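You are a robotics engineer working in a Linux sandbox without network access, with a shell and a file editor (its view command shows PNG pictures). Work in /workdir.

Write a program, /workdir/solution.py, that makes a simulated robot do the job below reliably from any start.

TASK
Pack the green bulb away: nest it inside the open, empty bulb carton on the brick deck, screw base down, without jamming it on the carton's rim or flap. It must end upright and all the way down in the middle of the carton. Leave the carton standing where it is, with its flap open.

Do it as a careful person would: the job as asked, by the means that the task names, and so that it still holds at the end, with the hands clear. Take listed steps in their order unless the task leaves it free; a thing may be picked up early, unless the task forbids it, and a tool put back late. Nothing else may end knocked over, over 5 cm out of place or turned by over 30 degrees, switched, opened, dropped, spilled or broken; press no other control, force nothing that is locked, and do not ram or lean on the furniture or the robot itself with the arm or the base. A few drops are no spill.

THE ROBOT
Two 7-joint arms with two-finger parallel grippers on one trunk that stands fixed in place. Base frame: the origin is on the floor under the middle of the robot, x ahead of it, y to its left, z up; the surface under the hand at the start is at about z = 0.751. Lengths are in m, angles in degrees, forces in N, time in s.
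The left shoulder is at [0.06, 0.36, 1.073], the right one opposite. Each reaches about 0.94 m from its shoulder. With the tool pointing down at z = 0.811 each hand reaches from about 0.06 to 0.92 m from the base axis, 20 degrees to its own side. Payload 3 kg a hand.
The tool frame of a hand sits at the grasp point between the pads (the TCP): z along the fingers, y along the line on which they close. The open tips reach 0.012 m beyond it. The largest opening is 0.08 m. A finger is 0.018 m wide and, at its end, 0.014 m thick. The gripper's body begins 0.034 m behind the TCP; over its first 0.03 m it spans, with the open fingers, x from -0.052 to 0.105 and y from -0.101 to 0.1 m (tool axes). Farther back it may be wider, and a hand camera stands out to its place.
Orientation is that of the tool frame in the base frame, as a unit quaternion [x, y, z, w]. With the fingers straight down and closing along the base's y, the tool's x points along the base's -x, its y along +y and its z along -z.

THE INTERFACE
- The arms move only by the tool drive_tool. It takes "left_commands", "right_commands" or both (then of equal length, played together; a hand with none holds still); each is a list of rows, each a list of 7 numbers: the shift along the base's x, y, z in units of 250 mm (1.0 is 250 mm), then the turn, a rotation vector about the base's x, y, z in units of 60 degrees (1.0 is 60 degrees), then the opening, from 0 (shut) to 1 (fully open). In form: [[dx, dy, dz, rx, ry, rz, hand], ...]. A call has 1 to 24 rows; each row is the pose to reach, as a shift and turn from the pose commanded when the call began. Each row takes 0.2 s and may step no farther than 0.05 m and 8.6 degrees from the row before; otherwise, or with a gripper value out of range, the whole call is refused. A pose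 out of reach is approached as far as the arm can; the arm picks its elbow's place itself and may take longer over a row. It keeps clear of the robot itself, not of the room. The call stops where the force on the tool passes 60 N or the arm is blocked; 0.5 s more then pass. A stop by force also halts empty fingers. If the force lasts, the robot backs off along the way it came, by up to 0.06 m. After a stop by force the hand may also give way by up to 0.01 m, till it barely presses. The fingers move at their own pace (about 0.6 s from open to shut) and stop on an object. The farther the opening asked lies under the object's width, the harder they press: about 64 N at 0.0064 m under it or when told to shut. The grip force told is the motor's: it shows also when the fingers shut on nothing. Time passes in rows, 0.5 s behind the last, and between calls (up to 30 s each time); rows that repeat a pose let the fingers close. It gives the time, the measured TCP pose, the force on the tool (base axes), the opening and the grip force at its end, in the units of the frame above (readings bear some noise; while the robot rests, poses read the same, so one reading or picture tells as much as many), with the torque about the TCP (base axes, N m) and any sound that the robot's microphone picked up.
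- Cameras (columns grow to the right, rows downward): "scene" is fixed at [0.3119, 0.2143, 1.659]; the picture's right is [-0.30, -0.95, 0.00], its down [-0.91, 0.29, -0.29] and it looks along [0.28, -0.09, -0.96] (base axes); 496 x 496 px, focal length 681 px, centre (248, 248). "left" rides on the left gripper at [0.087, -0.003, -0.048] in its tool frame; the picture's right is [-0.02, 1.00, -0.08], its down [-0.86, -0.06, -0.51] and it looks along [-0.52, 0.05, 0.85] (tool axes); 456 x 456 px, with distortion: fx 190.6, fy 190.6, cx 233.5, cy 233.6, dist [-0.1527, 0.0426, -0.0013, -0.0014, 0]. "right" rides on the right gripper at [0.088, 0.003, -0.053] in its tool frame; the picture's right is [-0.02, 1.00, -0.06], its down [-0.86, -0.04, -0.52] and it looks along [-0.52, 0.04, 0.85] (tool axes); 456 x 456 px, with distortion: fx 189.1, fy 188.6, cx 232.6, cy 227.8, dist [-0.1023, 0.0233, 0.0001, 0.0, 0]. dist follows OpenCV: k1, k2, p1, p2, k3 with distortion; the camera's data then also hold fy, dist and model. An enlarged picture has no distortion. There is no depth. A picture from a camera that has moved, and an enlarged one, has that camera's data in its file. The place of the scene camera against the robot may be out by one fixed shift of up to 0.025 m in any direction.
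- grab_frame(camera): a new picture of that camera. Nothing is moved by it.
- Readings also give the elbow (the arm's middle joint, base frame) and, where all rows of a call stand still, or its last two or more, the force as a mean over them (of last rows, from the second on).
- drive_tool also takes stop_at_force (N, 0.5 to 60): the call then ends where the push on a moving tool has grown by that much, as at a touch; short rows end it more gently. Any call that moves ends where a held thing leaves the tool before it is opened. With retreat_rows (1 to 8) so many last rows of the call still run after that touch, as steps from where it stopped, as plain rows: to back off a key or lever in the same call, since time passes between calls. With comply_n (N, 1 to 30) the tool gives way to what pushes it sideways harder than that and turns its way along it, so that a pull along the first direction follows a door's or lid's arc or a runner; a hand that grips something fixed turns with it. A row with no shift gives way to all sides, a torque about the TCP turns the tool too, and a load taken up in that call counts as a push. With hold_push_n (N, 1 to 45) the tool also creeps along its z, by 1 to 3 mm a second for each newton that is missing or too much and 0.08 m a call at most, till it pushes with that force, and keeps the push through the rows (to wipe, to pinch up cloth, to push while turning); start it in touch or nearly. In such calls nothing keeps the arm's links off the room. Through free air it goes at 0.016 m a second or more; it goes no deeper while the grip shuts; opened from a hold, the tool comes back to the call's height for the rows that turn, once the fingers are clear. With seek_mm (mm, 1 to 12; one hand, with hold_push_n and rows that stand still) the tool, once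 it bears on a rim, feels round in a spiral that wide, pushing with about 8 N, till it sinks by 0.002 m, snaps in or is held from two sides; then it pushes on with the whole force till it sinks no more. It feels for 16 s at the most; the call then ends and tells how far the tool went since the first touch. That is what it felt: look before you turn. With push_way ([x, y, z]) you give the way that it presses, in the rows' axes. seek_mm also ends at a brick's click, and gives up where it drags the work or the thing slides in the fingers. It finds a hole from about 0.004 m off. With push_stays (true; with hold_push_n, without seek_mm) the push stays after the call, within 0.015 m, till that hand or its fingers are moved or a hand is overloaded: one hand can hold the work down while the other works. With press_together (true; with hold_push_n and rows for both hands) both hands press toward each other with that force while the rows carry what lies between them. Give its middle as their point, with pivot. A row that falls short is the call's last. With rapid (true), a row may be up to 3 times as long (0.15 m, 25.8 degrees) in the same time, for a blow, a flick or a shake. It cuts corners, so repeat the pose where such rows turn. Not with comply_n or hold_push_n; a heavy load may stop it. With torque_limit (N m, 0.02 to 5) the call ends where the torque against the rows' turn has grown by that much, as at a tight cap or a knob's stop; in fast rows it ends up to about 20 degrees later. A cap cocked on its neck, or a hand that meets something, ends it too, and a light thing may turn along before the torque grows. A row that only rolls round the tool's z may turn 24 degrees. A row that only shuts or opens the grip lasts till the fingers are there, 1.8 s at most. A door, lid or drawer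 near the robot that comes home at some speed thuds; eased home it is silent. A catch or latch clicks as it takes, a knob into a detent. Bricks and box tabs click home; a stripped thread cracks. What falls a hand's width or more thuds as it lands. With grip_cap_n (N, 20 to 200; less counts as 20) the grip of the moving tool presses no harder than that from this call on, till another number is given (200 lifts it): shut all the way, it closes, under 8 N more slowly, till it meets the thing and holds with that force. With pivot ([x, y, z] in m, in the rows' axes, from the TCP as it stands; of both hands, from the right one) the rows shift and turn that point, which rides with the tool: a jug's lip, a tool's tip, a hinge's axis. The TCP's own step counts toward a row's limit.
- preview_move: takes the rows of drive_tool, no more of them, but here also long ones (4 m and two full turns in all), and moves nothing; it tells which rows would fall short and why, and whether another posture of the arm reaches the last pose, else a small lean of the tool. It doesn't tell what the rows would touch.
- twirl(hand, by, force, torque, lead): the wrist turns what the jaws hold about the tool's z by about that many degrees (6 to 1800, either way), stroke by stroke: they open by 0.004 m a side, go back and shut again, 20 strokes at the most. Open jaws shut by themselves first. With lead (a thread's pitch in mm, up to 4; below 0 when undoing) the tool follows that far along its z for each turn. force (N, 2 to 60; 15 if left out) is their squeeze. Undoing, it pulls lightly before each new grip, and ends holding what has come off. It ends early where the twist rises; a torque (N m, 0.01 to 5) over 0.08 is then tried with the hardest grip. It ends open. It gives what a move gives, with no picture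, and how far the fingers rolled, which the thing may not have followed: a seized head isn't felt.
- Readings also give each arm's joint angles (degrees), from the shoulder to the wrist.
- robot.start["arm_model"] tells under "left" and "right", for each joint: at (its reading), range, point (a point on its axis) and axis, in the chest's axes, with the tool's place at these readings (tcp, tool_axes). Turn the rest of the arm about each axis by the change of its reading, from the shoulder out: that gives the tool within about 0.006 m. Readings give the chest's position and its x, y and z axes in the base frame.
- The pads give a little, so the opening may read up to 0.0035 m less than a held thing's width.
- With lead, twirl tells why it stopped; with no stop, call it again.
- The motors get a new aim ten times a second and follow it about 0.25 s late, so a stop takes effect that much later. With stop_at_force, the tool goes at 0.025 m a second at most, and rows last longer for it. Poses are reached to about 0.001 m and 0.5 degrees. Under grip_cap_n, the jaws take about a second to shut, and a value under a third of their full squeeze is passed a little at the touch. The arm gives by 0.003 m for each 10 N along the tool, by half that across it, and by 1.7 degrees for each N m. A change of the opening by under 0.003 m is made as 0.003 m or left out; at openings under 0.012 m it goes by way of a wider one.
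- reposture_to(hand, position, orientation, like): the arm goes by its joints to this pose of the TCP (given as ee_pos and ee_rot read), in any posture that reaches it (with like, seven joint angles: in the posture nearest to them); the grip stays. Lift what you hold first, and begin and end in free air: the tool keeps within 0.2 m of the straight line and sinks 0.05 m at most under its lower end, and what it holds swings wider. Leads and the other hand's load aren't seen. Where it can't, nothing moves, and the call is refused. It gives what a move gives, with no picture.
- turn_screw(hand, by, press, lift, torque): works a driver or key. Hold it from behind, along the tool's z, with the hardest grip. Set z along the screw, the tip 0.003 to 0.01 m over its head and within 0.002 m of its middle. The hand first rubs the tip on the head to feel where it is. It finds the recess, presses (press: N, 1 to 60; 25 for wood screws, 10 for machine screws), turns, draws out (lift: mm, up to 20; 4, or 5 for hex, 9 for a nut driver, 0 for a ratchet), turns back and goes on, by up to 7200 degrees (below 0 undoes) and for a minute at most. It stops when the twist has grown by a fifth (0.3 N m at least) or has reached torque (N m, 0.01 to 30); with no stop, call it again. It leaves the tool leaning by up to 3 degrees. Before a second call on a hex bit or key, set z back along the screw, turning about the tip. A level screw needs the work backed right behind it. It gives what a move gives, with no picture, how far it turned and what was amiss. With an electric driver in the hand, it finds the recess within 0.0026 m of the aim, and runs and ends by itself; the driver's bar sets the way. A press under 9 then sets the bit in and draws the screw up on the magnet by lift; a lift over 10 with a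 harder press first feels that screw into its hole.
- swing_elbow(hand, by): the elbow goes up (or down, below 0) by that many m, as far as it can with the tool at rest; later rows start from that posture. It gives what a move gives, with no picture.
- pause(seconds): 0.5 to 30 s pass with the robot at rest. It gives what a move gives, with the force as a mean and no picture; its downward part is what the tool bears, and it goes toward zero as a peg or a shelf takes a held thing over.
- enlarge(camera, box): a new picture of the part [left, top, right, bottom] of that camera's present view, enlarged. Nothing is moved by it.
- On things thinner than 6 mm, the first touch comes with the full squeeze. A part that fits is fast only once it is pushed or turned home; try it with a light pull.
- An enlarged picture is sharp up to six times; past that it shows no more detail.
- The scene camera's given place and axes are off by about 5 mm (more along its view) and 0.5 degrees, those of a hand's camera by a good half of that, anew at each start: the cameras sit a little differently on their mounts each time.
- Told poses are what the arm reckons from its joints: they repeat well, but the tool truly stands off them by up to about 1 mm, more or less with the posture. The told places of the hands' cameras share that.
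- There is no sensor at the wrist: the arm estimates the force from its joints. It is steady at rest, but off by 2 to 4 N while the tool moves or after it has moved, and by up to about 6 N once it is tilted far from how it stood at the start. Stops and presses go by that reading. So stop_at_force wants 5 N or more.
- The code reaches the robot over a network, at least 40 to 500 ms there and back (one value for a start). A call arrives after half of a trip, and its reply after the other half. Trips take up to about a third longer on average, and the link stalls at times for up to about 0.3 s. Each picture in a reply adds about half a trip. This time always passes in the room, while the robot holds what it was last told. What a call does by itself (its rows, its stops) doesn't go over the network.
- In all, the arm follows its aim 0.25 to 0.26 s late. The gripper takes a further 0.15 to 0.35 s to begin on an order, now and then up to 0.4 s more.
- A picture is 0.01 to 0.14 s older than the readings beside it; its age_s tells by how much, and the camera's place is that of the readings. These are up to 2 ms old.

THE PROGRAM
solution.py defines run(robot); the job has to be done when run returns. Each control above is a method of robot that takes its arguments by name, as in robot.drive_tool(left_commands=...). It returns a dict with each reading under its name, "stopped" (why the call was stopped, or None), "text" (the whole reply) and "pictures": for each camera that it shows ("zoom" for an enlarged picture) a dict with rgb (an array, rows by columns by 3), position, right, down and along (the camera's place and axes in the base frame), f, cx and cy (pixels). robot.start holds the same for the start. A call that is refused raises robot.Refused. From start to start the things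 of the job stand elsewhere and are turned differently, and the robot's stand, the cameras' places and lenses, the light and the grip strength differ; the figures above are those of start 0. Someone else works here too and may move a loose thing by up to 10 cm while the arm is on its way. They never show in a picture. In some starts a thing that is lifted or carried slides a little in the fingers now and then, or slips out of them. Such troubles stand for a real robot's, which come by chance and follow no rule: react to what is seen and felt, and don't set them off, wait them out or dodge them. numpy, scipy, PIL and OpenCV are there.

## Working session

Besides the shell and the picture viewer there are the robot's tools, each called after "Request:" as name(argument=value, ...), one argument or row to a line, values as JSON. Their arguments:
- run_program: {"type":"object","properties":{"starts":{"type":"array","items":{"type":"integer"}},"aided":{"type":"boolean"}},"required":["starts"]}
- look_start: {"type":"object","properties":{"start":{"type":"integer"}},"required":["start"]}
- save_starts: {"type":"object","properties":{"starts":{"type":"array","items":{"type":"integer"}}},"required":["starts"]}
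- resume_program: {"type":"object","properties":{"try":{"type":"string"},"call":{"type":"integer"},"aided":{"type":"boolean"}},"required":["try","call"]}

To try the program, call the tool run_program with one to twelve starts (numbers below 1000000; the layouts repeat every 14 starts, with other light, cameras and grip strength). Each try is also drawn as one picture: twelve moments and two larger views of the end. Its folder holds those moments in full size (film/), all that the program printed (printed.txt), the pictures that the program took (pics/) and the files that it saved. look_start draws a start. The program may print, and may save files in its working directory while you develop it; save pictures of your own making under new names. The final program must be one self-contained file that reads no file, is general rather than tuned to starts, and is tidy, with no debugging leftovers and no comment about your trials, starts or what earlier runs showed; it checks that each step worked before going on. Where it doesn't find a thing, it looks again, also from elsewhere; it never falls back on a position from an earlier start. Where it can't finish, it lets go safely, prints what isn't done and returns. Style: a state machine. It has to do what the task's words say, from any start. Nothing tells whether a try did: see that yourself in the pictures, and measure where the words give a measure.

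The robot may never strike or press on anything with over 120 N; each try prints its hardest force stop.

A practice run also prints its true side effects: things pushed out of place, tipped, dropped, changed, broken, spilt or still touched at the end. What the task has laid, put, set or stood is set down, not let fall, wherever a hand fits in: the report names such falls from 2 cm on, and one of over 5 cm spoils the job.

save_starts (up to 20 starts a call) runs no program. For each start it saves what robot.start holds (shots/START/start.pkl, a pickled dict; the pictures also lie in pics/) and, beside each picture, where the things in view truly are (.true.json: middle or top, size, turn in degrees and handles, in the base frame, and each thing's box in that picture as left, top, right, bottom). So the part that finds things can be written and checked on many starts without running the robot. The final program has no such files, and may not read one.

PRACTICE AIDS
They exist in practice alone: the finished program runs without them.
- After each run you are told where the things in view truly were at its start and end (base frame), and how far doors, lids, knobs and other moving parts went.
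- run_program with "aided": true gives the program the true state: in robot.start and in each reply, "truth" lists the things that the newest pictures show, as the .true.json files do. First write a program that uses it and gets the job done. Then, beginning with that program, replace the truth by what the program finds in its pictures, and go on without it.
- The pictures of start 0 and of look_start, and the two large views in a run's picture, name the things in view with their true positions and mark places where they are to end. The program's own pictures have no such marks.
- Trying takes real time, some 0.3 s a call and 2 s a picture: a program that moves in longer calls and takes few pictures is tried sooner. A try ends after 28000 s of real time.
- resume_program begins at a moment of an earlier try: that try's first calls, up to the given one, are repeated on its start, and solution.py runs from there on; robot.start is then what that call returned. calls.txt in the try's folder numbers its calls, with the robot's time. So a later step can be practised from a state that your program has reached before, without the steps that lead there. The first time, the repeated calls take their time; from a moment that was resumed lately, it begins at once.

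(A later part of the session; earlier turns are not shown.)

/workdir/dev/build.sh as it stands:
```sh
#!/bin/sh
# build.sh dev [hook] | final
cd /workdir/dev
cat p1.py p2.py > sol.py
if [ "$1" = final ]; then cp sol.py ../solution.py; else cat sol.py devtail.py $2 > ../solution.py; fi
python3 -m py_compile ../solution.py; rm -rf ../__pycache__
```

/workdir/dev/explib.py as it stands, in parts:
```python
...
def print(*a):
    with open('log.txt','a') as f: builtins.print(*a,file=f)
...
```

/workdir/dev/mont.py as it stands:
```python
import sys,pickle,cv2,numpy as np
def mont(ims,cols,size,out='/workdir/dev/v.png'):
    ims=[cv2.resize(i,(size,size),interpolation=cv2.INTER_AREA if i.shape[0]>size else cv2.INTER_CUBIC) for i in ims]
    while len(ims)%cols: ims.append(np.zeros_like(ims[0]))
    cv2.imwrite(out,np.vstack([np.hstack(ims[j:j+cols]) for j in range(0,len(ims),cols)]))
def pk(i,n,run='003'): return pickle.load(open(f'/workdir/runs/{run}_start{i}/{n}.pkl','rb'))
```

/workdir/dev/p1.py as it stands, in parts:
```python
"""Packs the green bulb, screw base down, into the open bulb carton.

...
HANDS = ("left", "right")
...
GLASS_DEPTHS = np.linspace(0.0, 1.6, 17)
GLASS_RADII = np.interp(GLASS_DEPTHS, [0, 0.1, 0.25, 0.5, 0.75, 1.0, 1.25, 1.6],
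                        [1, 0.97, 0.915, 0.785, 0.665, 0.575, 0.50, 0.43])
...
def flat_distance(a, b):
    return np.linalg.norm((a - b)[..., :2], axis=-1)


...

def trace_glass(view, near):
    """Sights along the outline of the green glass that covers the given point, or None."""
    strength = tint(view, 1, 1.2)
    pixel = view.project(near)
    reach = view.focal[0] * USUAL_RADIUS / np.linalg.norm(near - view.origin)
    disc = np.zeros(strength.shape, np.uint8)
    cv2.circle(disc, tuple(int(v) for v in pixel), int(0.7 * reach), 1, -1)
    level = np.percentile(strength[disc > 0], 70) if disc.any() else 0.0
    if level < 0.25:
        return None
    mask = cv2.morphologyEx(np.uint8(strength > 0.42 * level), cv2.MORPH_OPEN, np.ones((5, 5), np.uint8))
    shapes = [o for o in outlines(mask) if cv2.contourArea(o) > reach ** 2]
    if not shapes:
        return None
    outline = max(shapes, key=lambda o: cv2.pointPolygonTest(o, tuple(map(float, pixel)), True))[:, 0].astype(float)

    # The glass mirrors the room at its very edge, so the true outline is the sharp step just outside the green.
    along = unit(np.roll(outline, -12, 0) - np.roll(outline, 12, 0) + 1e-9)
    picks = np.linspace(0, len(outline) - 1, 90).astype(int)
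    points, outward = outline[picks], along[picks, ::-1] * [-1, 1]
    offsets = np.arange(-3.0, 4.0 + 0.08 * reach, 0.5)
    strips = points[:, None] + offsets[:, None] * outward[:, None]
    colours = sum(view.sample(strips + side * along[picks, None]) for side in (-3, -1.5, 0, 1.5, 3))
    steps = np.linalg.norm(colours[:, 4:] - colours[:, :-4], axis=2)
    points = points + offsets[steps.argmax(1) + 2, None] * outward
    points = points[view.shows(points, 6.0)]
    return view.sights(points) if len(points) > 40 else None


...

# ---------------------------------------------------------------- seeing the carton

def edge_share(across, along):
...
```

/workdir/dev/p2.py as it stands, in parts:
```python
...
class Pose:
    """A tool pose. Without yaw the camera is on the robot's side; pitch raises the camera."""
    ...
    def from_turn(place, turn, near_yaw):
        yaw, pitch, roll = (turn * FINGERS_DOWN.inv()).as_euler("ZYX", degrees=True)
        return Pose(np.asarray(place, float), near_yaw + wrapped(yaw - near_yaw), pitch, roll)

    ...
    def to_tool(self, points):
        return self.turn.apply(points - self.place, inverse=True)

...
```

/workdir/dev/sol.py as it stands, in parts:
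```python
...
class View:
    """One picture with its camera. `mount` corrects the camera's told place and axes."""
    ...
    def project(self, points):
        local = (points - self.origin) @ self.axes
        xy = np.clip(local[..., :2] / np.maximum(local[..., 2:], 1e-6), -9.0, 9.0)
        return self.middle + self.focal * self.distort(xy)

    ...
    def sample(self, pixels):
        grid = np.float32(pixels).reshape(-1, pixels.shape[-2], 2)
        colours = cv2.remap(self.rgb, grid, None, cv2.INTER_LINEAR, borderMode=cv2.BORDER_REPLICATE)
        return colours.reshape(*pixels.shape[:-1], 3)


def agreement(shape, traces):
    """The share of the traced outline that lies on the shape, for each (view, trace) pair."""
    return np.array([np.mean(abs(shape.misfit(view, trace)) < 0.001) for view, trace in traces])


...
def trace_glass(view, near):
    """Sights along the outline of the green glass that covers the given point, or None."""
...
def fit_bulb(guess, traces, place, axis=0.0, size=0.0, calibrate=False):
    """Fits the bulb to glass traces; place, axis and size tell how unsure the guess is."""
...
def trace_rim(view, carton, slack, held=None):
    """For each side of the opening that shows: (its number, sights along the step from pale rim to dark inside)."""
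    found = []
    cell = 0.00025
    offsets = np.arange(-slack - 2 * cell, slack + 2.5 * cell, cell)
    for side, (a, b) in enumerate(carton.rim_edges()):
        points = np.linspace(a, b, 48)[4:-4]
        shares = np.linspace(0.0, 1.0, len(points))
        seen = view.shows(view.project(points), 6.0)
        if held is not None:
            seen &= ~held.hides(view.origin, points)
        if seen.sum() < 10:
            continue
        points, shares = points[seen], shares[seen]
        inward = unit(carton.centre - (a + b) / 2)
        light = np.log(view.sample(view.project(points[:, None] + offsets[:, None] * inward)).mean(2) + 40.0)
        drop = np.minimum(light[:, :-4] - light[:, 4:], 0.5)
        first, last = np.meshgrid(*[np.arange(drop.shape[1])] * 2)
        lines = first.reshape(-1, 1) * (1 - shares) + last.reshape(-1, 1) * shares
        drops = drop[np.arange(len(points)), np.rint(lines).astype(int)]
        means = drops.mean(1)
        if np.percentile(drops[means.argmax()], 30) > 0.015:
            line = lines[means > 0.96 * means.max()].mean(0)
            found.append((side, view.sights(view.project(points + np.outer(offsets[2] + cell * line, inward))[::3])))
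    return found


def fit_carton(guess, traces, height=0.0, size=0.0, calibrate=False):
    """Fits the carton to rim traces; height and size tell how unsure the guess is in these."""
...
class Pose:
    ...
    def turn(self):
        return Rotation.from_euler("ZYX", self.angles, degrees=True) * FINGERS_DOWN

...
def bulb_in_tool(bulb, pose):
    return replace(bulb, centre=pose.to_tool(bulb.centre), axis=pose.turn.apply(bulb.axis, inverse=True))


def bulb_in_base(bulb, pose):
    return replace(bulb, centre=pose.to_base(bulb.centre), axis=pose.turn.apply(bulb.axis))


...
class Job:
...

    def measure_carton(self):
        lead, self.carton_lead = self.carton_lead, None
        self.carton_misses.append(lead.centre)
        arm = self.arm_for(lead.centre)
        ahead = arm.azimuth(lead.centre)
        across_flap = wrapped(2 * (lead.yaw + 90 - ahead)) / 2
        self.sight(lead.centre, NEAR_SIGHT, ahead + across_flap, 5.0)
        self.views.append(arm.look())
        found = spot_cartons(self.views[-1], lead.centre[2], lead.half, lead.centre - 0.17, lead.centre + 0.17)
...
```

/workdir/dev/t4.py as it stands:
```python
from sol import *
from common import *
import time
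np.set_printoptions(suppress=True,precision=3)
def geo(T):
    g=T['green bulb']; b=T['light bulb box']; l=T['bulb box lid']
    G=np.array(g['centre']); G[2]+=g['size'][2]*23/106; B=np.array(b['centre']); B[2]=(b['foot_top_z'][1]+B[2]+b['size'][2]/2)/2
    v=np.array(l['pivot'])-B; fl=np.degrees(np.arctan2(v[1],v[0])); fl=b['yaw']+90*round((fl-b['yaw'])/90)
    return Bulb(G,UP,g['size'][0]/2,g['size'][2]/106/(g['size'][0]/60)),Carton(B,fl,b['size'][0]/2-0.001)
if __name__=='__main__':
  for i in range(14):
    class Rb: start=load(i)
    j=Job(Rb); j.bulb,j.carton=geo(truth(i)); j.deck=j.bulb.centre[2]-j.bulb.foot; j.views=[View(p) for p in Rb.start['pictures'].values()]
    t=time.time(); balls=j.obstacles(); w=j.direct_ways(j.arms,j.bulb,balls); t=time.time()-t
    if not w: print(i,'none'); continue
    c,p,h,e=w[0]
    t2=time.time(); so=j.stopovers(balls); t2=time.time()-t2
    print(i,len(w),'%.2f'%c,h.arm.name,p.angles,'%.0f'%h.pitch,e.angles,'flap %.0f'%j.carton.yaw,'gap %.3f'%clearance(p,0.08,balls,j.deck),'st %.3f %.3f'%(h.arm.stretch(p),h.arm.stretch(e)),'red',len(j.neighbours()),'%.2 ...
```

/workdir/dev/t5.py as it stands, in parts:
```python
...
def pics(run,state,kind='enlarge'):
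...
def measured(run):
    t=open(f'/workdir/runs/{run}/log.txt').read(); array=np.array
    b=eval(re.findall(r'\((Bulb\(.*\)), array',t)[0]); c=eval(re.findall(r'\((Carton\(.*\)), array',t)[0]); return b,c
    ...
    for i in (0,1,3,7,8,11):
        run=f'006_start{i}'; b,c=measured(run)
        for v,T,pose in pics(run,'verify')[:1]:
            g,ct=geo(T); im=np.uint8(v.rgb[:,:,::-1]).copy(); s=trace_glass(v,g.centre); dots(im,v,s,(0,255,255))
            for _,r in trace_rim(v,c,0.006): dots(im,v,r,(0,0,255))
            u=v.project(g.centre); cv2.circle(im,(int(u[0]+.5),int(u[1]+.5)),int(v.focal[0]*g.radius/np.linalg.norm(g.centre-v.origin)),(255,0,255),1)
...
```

View /workdir/dev/v.png

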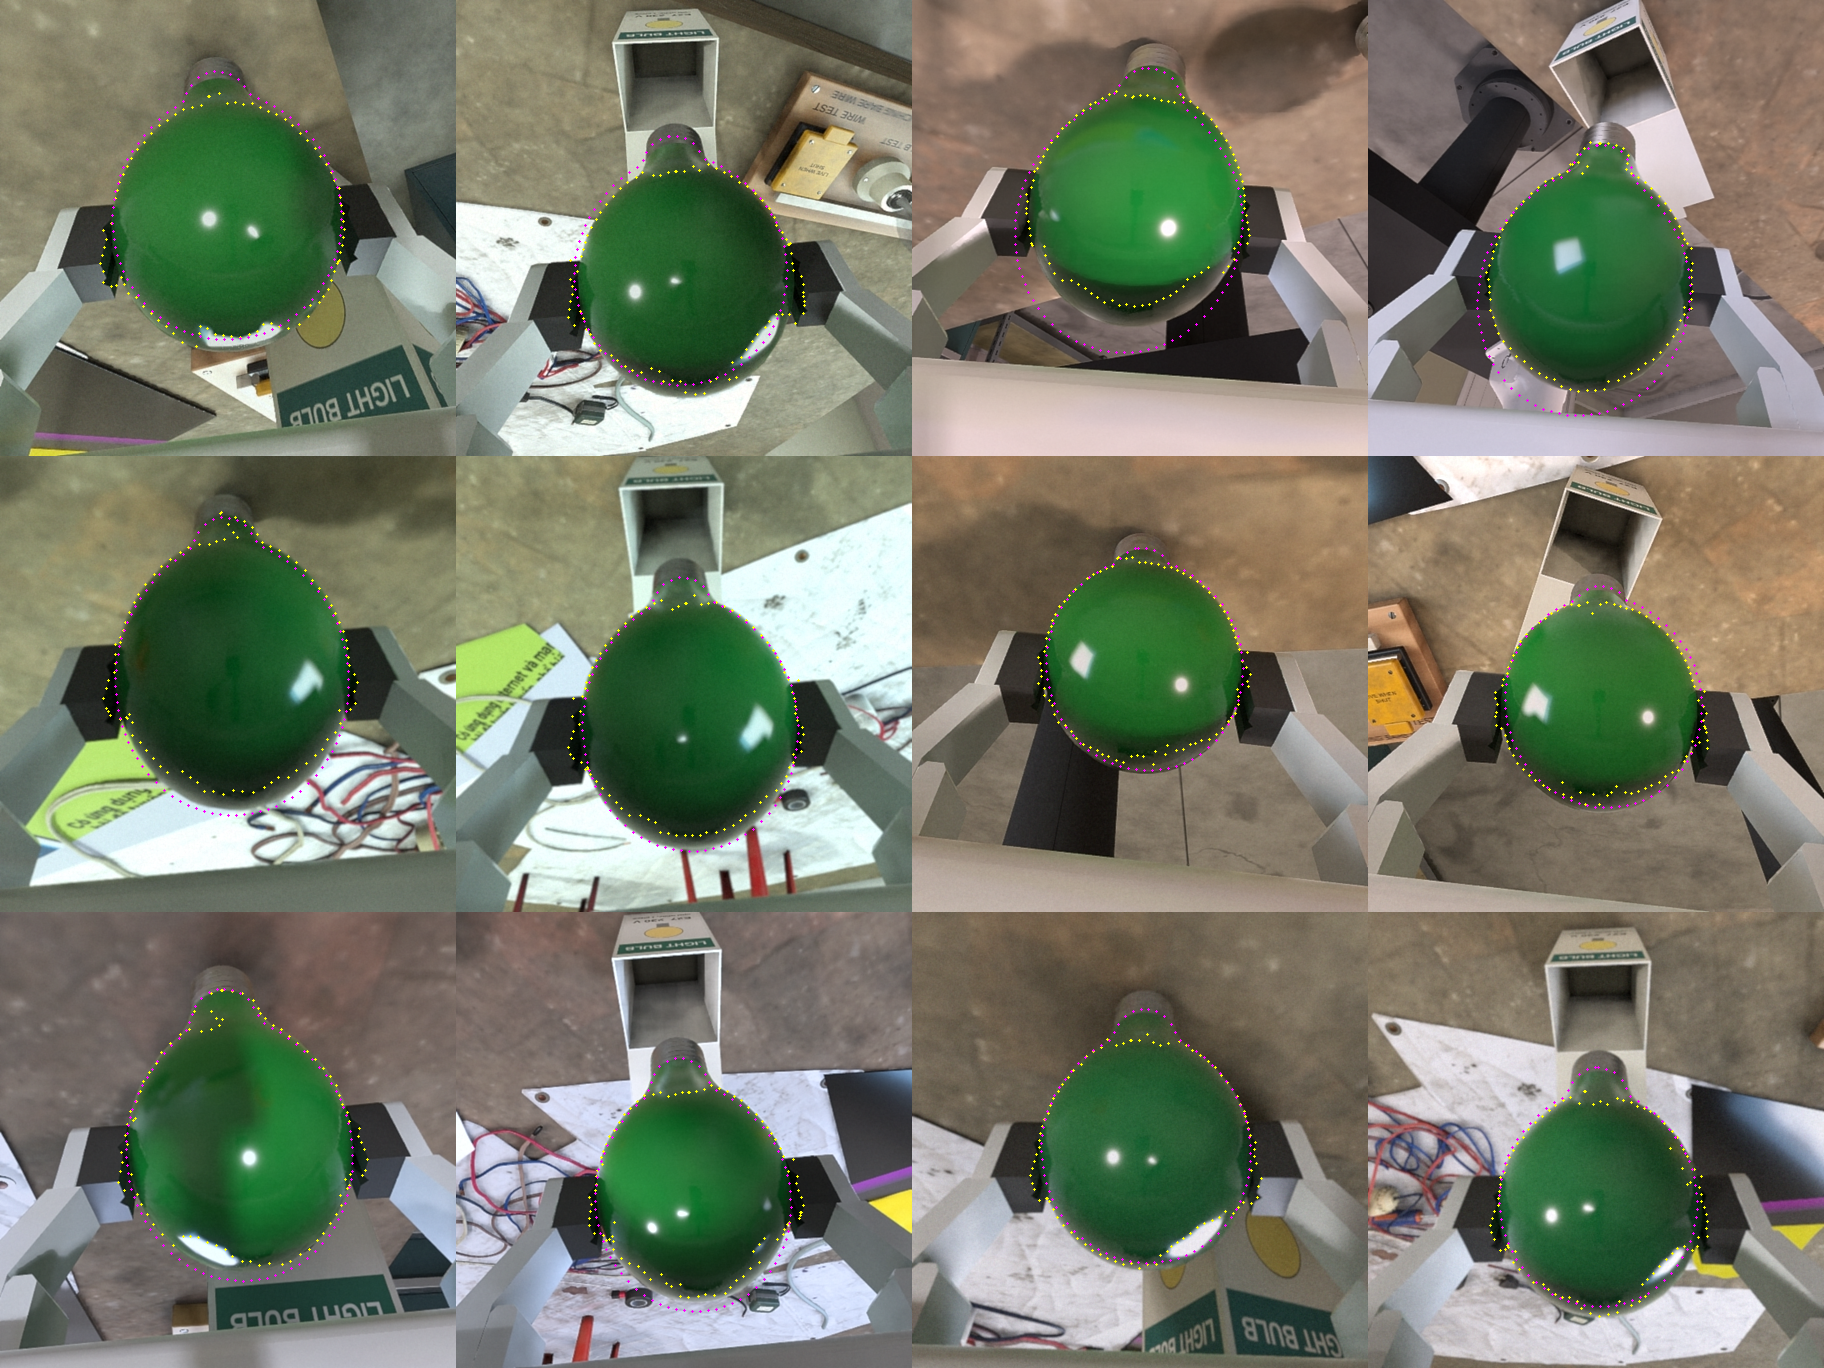

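```bash
cd /workdir/dev; cat > t7.py <<'EOF'
from t5 import *
from mont import pk
np.set_printoptions(linewidth=250,precision=1)
def profile(view,bulb,hinge,depth=1.62):
    angles=np.arange(-36.,37.,1.0)
    pts=[]
    for a in angles:
        axis=Rotation.from_rotvec(np.radians(a)*hinge).apply(bulb.axis)
        near=np.cross(hinge,axis); near*=np.sign(near@(view.origin-bulb.centre))
        pts.append([bulb.centre-depth*bulb.crown*axis+0.43*bulb.radius*(np.cos(t)*near+np.sin(t)*hinge) for t in np.linspace(-0.6,0.6,15)])
    c=view.sample(view.project(np.array(pts))).mean(1)
    return angles,c
ims=[]
import itertools
sets=[]
for i in (0,1,3,7,8,11):
    run=f'006_start{i}'; b,c=measured(run); P=pics(run,'grip')+pics(run,'nest'); bt=bulb_in_tool(b,P[0][2]); bt.centre[1]=0
    sets.append([(v,bulb_in_base(bt,pose),pose,T) for v,T,pose in P])
W=np.full((6*200,4*380,3),255,np.uint8)
for r,S in enumerate(sets):
    for k,(v,b,pose,T) in enumerate(S):
        f,_=fit_bulb(b,[(v,trace_glass(v,b.centre))],0.003)
        a,c=profile(v,f,pose.turn.apply([0,1,0])); g=np.log((c[:,1]+8)**2/((c[:,0]+8)*(c[:,2]+8)))/2
        x=k*380+(a+37)*5
        cv2.line(W,(k*380+185,r*200),(k*380+185,r*200+200),(200,200,200))
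        cv2.polylines(W,[np.int32(np.c_[x,r*200+150-np.clip(g,-.1,.7)*200])],False,(0,128,0),2)
        for xi,ci in zip(x,c): cv2.rectangle(W,(int(xi)-2,r*200+175),(int(xi)+3,r*200+195),[int(u) for u in ci[::-1]],-1)
cv2.imwrite('v.png',W)
EOF
python3 t7.py
cat > t8.py <<'EOF'
from t5 import *
import sol,inspect
from mont import pk
src=inspect.getsource(sol.trace_rim)
data=[]
for i in (0,1,3,7,8,11):
    run=f'006_start{i}'; b,c=measured(run); bt=bulb_in_tool(b,pics(run,'grip')[0][2])
    for st in ('measure_carton','nest','verify'):
        for v,T,pose in pics(run,st):
            if i==7 and st=='measure_carton': continue
            data.append((st,v,c,bulb_in_base(bt,pose) if st=='nest' else None))
for i in range(1,13):
    g,c=geo(pk(i,'box0')[1]); V=[View(pk(i,f'bulb{k}')[0]) for k in range(3)]
    b,m=fit_bulb(g,[(v,trace_glass(v,g.centre)) for v in V],0.03,0,0.1,True)
    for n in ('box0','box1','box2','held1','held2','held3','end'):
        p,T,_=pk(i,n); gt,ct=geo(T); data.append(({'b':'measure_carton','h':'nest','e':'verify'}[n[0]],View(p,m),ct,gt if n[0]=='h' else None))
for name,rep in [('old',None)]+[(f'pow{k}',f"drop = np.minimum(light[:, :-4] - light[:, 4:], 0.5) * np.exp({k} * (light[:, :-4] - light.max()))") for k in (1,2,3,4)]:
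    ns=dict(vars(sol)); exec(src if rep is None else src.replace("drop = np.minimum(light[:, :-4] - light[:, 4:], 0.5)",rep),ns)
    res={}
    for st,v,c,h in data:
        tr=[(v,ns['trace_rim'](v,c,0.006,h))]; k,_=fit_carton(c,tr,0,0.02); res.setdefault(st,[]).append((agreement(k,tr)[0],len(tr[0][1])))
    print(name,{s:(len(r),'bad',sum(q<0.85 for q,n in r),'few',sum(n<3 for q,n in r),'sides %.2f'%np.mean([n for q,n in r])) for s,r in res.items()})
EOF
python3 t8.py
```

```text
old {'measure_carton': (51, 'bad', np.int64(6), 'few', 0, 'sides 4.00'), 'nest': (54, 'bad', np.int64(8), 'few', 0, 'sides 3.17'), 'verify': (21, 'bad', np.int64(5), 'few', 0, 'sides 4.00')}
pow1 {'measure_carton': (51, 'bad', np.int64(3), 'few', 0, 'sides 4.00'), 'nest': (54, 'bad', np.int64(6), 'few', 0, 'sides 3.17'), 'verify': (21, 'bad', np.int64(0), 'few', 0, 'sides 4.00')}
pow2 {'measure_carton': (51, 'bad', np.int64(0), 'few', 0, 'sides 4.00'), 'nest': (54, 'bad', np.int64(1), 'few', 0, 'sides 3.17'), 'verify': (21, 'bad', np.int64(0), 'few', 0, 'sides 4.00')}
pow3 {'measure_carton': (51, 'bad', np.int64(0), 'few', 0, 'sides 4.00'), 'nest': (54, 'bad', np.int64(0), 'few', 0, 'sides 3.17'), 'verify': (21, 'bad', np.int64(0), 'few', 0, 'sides 4.00')}
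pow4 {'measure_carton': (51, 'bad', np.int64(0), 'few', 0, 'sides 4.00'), 'nest': (54, 'bad', np.int64(0), 'few', 0, 'sides 3.17'), 'verify': (21, 'bad', np.int64(0), 'few', 0, 'sides 4.00')}
```

View /workdir/dev/v.png

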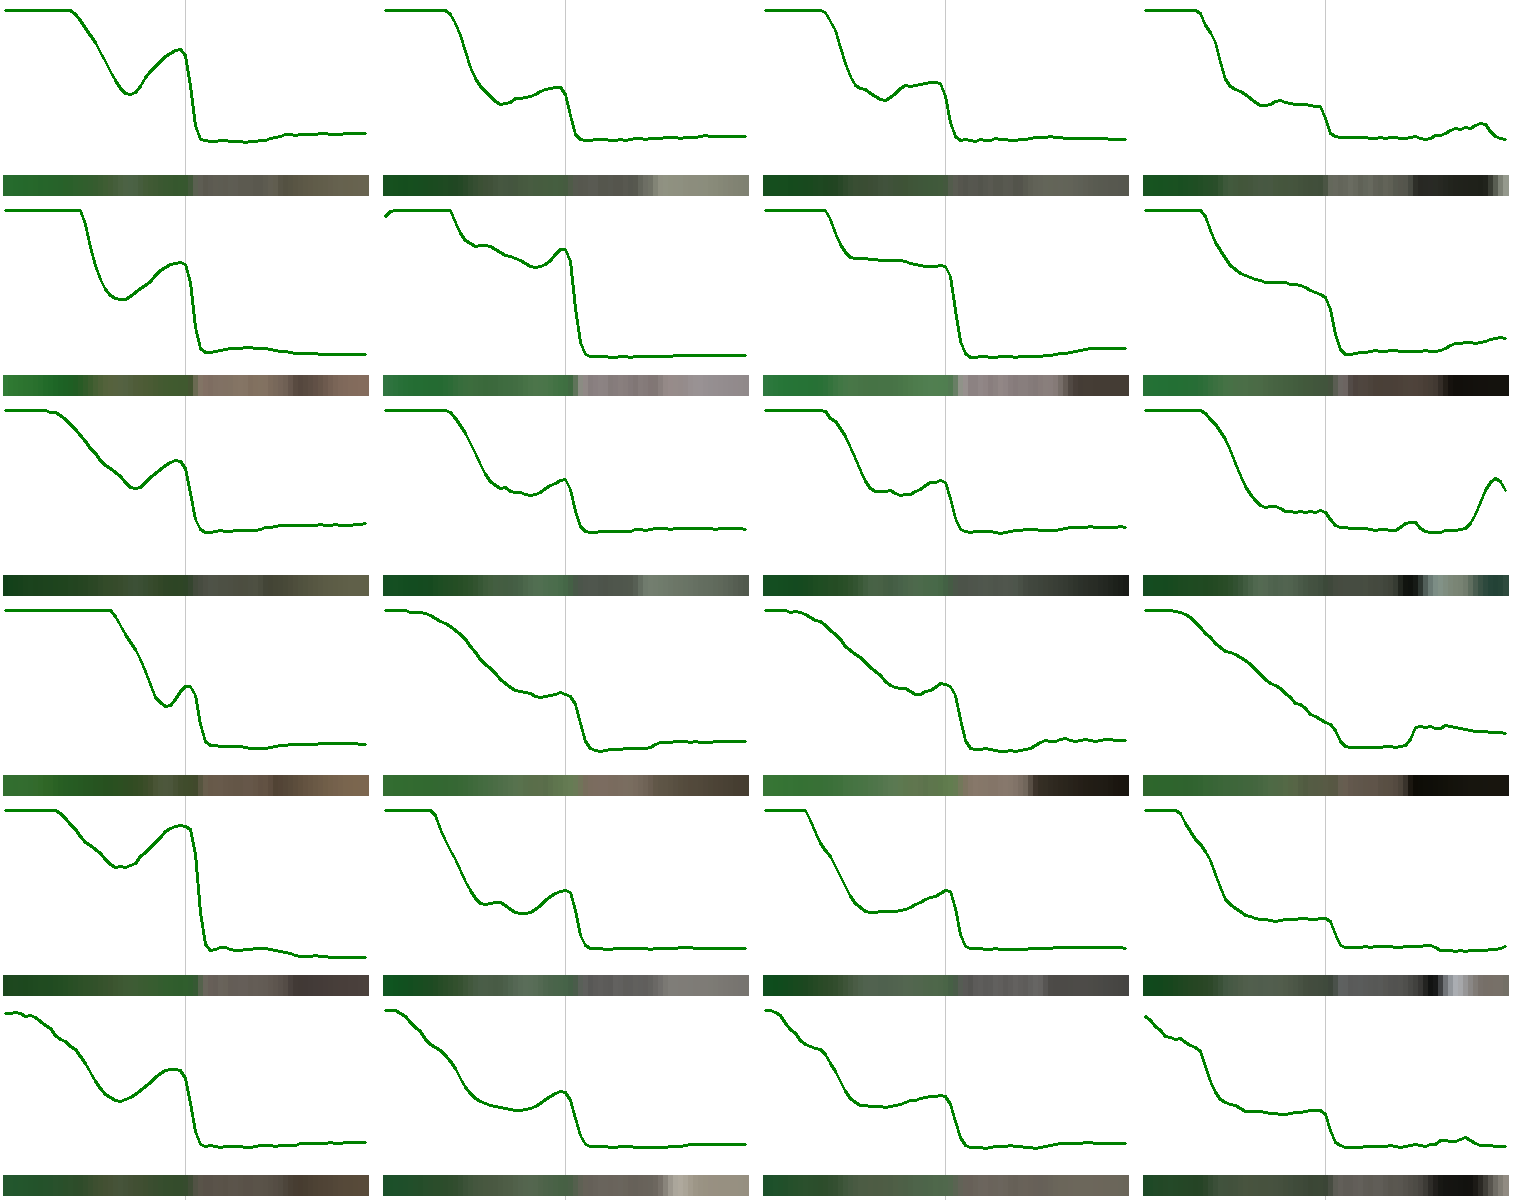

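```bash
cd /workdir/dev; python3 - <<'EOF'
s=open('p1.py').read()
s=s.replace("drop = np.minimum(light[:, :-4] - light[:, 4:], 0.5)","drop = np.minimum(light[:, :-4] - light[:, 4:], 0.5) * np.exp(3.0 * (light[:, :-4] - light.max()))")
s=s.replace('''def trace_glass(view, near):''','''def trace_glass(view, near, fringe=0.08):''')
s=s.replace("offsets = np.arange(-3.0, 4.0 + 0.08 * reach, 0.5)","offsets = np.arange(-3.0, 4.0 + fringe * reach, 0.5)")
s=s.replace("# The glass mirrors the room at its very edge, so the true outline is the sharp step just outside the green.",
"# A fringe of the glass mirrors the room, so the true outline is the sharp step a little outside the green.")
s=s.replace('''# ---------------------------------------------------------------- seeing the carton
''','''def swing_about(hinge, view, bulb):
    """By what angle the bulb is turned about that direction, judged by where its green neck meets the base."""
    facing = np.cross(hinge, bulb.axis)
    way = np.sign(facing @ (view.origin - bulb.centre))
    arc = np.linspace(-0.6, 0.6, 15)[:, None]
    collar = (GLASS_RADII[-1] * bulb.radius * (np.cos(arc) * way * facing + np.sin(arc) * hinge)
              - GLASS_DEPTHS[-1] * bulb.crown * bulb.axis)
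    angles = -way * np.arange(-30.0, 41.0)
    collars = [bulb.centre + Rotation.from_rotvec(np.radians(angle) * hinge).apply(collar) for angle in angles]
    red, green, blue = np.log(view.sample(view.project(np.array(collars))).mean(1) + 8.0).T
    greenness = np.minimum.accumulate(green - (red + blue) / 2)
    return angles[2 + np.argmax((greenness[:-4] - greenness[4:]) * np.exp(-abs(greenness[4:]) / 0.08))]


# ---------------------------------------------------------------- seeing the carton
''')
open('p1.py','w').write(s)
EOF
./build.sh dev
cat > t9.py <<'EOF'
from t5 import *
from mont import pk
np.set_printoptions(linewidth=250,precision=1)
def one(v,b,pose):
    f,_=fit_bulb(b,[(v,trace_glass(v,b.centre))],0.003); h=pose.turn.apply([0,1,0])
    return '%+.0f/%+.0f %s'%(swing_about(h,v,f),swing_about(h,v,b),(pose.to_tool(f.centre)-pose.to_tool(b.centre))[::2]*1e3)
def ver(v,b):
    o=[]
    for fr in (0.08,0.15,0.22,0.3):
        tr=[(v,trace_glass(v,b.centre,fr))]; f,_=fit_bulb(b,tr,0.01); o.append('%.1f/%+.0f/%.1f'%(flat_distance(f.centre,b.centre)*1e3,(f.centre-b.centre)[2]*1e3,agreement(f,tr)[0]))
    return ' '.join(o)
for i in (0,1,3,7,8,11):
    run=f'006_start{i}'; b,c=measured(run); P=pics(run,'grip')+pics(run,'nest'); bt=bulb_in_tool(b,P[0][2]); bt.centre[1]=0
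    v,T,_=pics(run,'verify')[0]
    print(i,*[one(v,bulb_in_base(bt,pose),pose)+'(%d)'%T['green bulb']['tilt'] for v,T,pose in P],'|',ver(v,replace(b,centre=geo(T)[0].centre)))
for i in range(1,13):
    g,c=geo(pk(i,'box0')[1]); V=[View(pk(i,f'bulb{k}')[0]) for k in range(3)]
    b,m=fit_bulb(g,[(v,trace_glass(v,g.centre)) for v in V],0.03,0,0.1,True); o=[]
    for n in ('held0','held1','held2','held3'):
        p,T,R=pk(i,n); gt,ct=geo(T); h=min(HANDS,key=lambda h:np.linalg.norm(R[h+'_ee_pos']-gt.centre)); pose=Pose.from_turn(R[h+'_ee_pos'],Rotation.from_quat(R[h+'_ee_rot']),0)
        o.append(one(View(p,m),replace(b,centre=gt.centre),pose)+'(%d)'%T['green bulb']['tilt'])
    p,T,_=pk(i,'end')
    print(i,*o,'|',ver(View(p,m),replace(b,centre=geo(T)[0].centre)))
EOF
python3 t9.py
```

```text
0 +3/+1 [-0.3 -2.1](0) +3/+1 [-0.5 -1.3](0) +2/+0 [-1.   0.2](0) +1/+0 [-0.3 -0.8](0) | 1.9/-10/0.9 2.2/+1/1.0 2.3/+1/1.0 2.3/+1/0.9
1 +2/+9 [0.8 3.6](0) +2/+3 [ 0.6 -0.3](1) +3/+4 [ 0.8 -0.2](1) +2/+4 [ 1.3 -0.6](0) | 1.9/-11/0.5 0.6/+1/0.7 0.9/+3/0.7 0.9/+3/0.8
3 +3/+7 [1.9 1.6](0) +3/+7 [1.9 1.1](0) +3/+8 [2.3 1.6](0) +2/+6 [2.1 1.2](0) | 2.5/-7/0.7 1.7/+2/0.8 3.0/+5/0.8 3.3/+6/0.7
7 +4/+4 [-1.8  1.8](0) +4/+3 [-1.8  1.2](0) +4/+4 [-1.1  1.1](0) +3/+3 [-1.3  1.2](1) | 3.6/-16/0.6 2.2/-4/0.8 1.9/-2/0.8 2.0/-2/1.0
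8 +4/+7 [1.  0.9](0) +4/+7 [0.9 1.7](0) +4/+8 [0.6 2. ](0) +3/+7 [1.2 2.2](0) | 2.1/-5/0.9 0.5/+3/0.7 0.6/+3/0.7 0.7/+3/0.6
11 +3/+1 [ 0.  -1.3](0) +4/+3 [-0.3 -0.8](0) +4/+2 [-0.5 -0.6](0) +2/+1 [-0.7 -0.2](0) | 1.7/-10/0.7 0.5/+1/1.0 0.6/+1/1.0 0.7/+1/0.7
1 +2/+3 [-1.2  2.6](0) +1/+2 [-0.7  1.3](2) +0/+3 [0.7 1.5](2) -1/+1 [0.2 1. ](3) | 3.4/-6/0.5 0.5/+0/0.7 1.2/+2/0.7 1.1/+2/0.7
2 +4/+1 [-1.5 -0.1](0) +3/+1 [-0.7 -0.3](3) +3/+1 [-0.8 -1. ](3) +2/+2 [ 0.3 -0.5](3) | 0.7/-0/0.8 0.8/+3/1.0 0.9/+3/0.9 0.9/+3/0.9
3 +4/+3 [-0.3  0.8](0) +3/+4 [-0.1  1.4](0) +3/+4 [-0.3  1.7](0) +1/+2 [-0.2  1.1](1) | 2.4/-7/0.8 0.3/-1/0.7 1.3/+1/0.7 1.5/+2/0.7
4 +4/+5 [-0.5  1.9](0) +4/+7 [-0.3  2.6](0) +4/+6 [-0.4  2.3](0) +3/+6 [0.1 2.1](0) | 2.5/-6/0.9 0.4/+1/0.9 0.5/+2/0.7 0.5/+2/0.7
5 +2/+5 [-0.6  4.2](0) +3/+4 [-0.2  1.4](0) +3/+4 [-0.1  1.1](0) +2/+5 [0.4 1.6](0) | 2.2/-5/0.6 0.5/+0/0.7 1.1/+2/0.9 1.2/+2/0.9
6 +4/+9 [0.5 3.4](0) +4/+7 [0.2 2.5](0) +3/+10 [1.1 3.5](0) +3/+7 [0.2 2.7](0) | 2.9/-8/0.5 1.3/-3/0.6 0.8/-0/0.8 0.8/+0/0.9
7 +3/+4 [0.2 0.3](0) +4/+1 [-1.5  0.3](0) +4/+2 [-1.1  0.4](0) +2/+3 [-0.2  0.7](0) | 3.5/-4/0.6 2.0/+0/0.6 1.4/+2/0.7 1.3/+3/0.8
8 +3/+7 [0.9 2.9](0) +2/+7 [-0.   4.6](0) +1/+7 [-0.2  5.3](0) +1/+7 [0.8 4.9](0) | 1.4/-3/0.8 0.5/+0/0.9 0.5/+1/0.9 0.5/+1/0.7
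9 +2/+1 [-0.8  0. ](0) +1/+1 [-0.7  1.4](0) -1/+1 [-0.9  2.3](0) +0/+2 [-1.3  2.7](0) | 2.2/-2/0.7 0.5/+3/1.0 0.5/+3/0.8 0.5/+3/0.8
10 +2/+0 [-2.2  1. ](0) +4/+3 [-0.3 -0.5](1) +4/+2 [-0.1 -1.4](1) +3/+2 [-0.  -0.6](0) | 0.8/-1/0.9 1.9/+2/0.8 2.0/+3/0.8 2.1/+3/0.7
11 +3/+0 [-0.6 -1.8](0) +3/+1 [-1.  -0.4](0) +3/-1 [-1.9 -1.1](1) +2/-2 [-1.7 -0.2](0) | 1.9/-1/0.8 0.2/+3/0.8 0.1/+3/0.9 0.1/+3/0.7
12 +4/+5 [0.1 0.7](0) +3/+4 [-0.3  1.4](1) +3/+3 [-0.8  1.6](0) +2/+3 [-0.5  1.9](1) | 2.9/-4/0.6 0.8/+3/0.8 0.7/+3/0.7 0.7/+3/0.7
```

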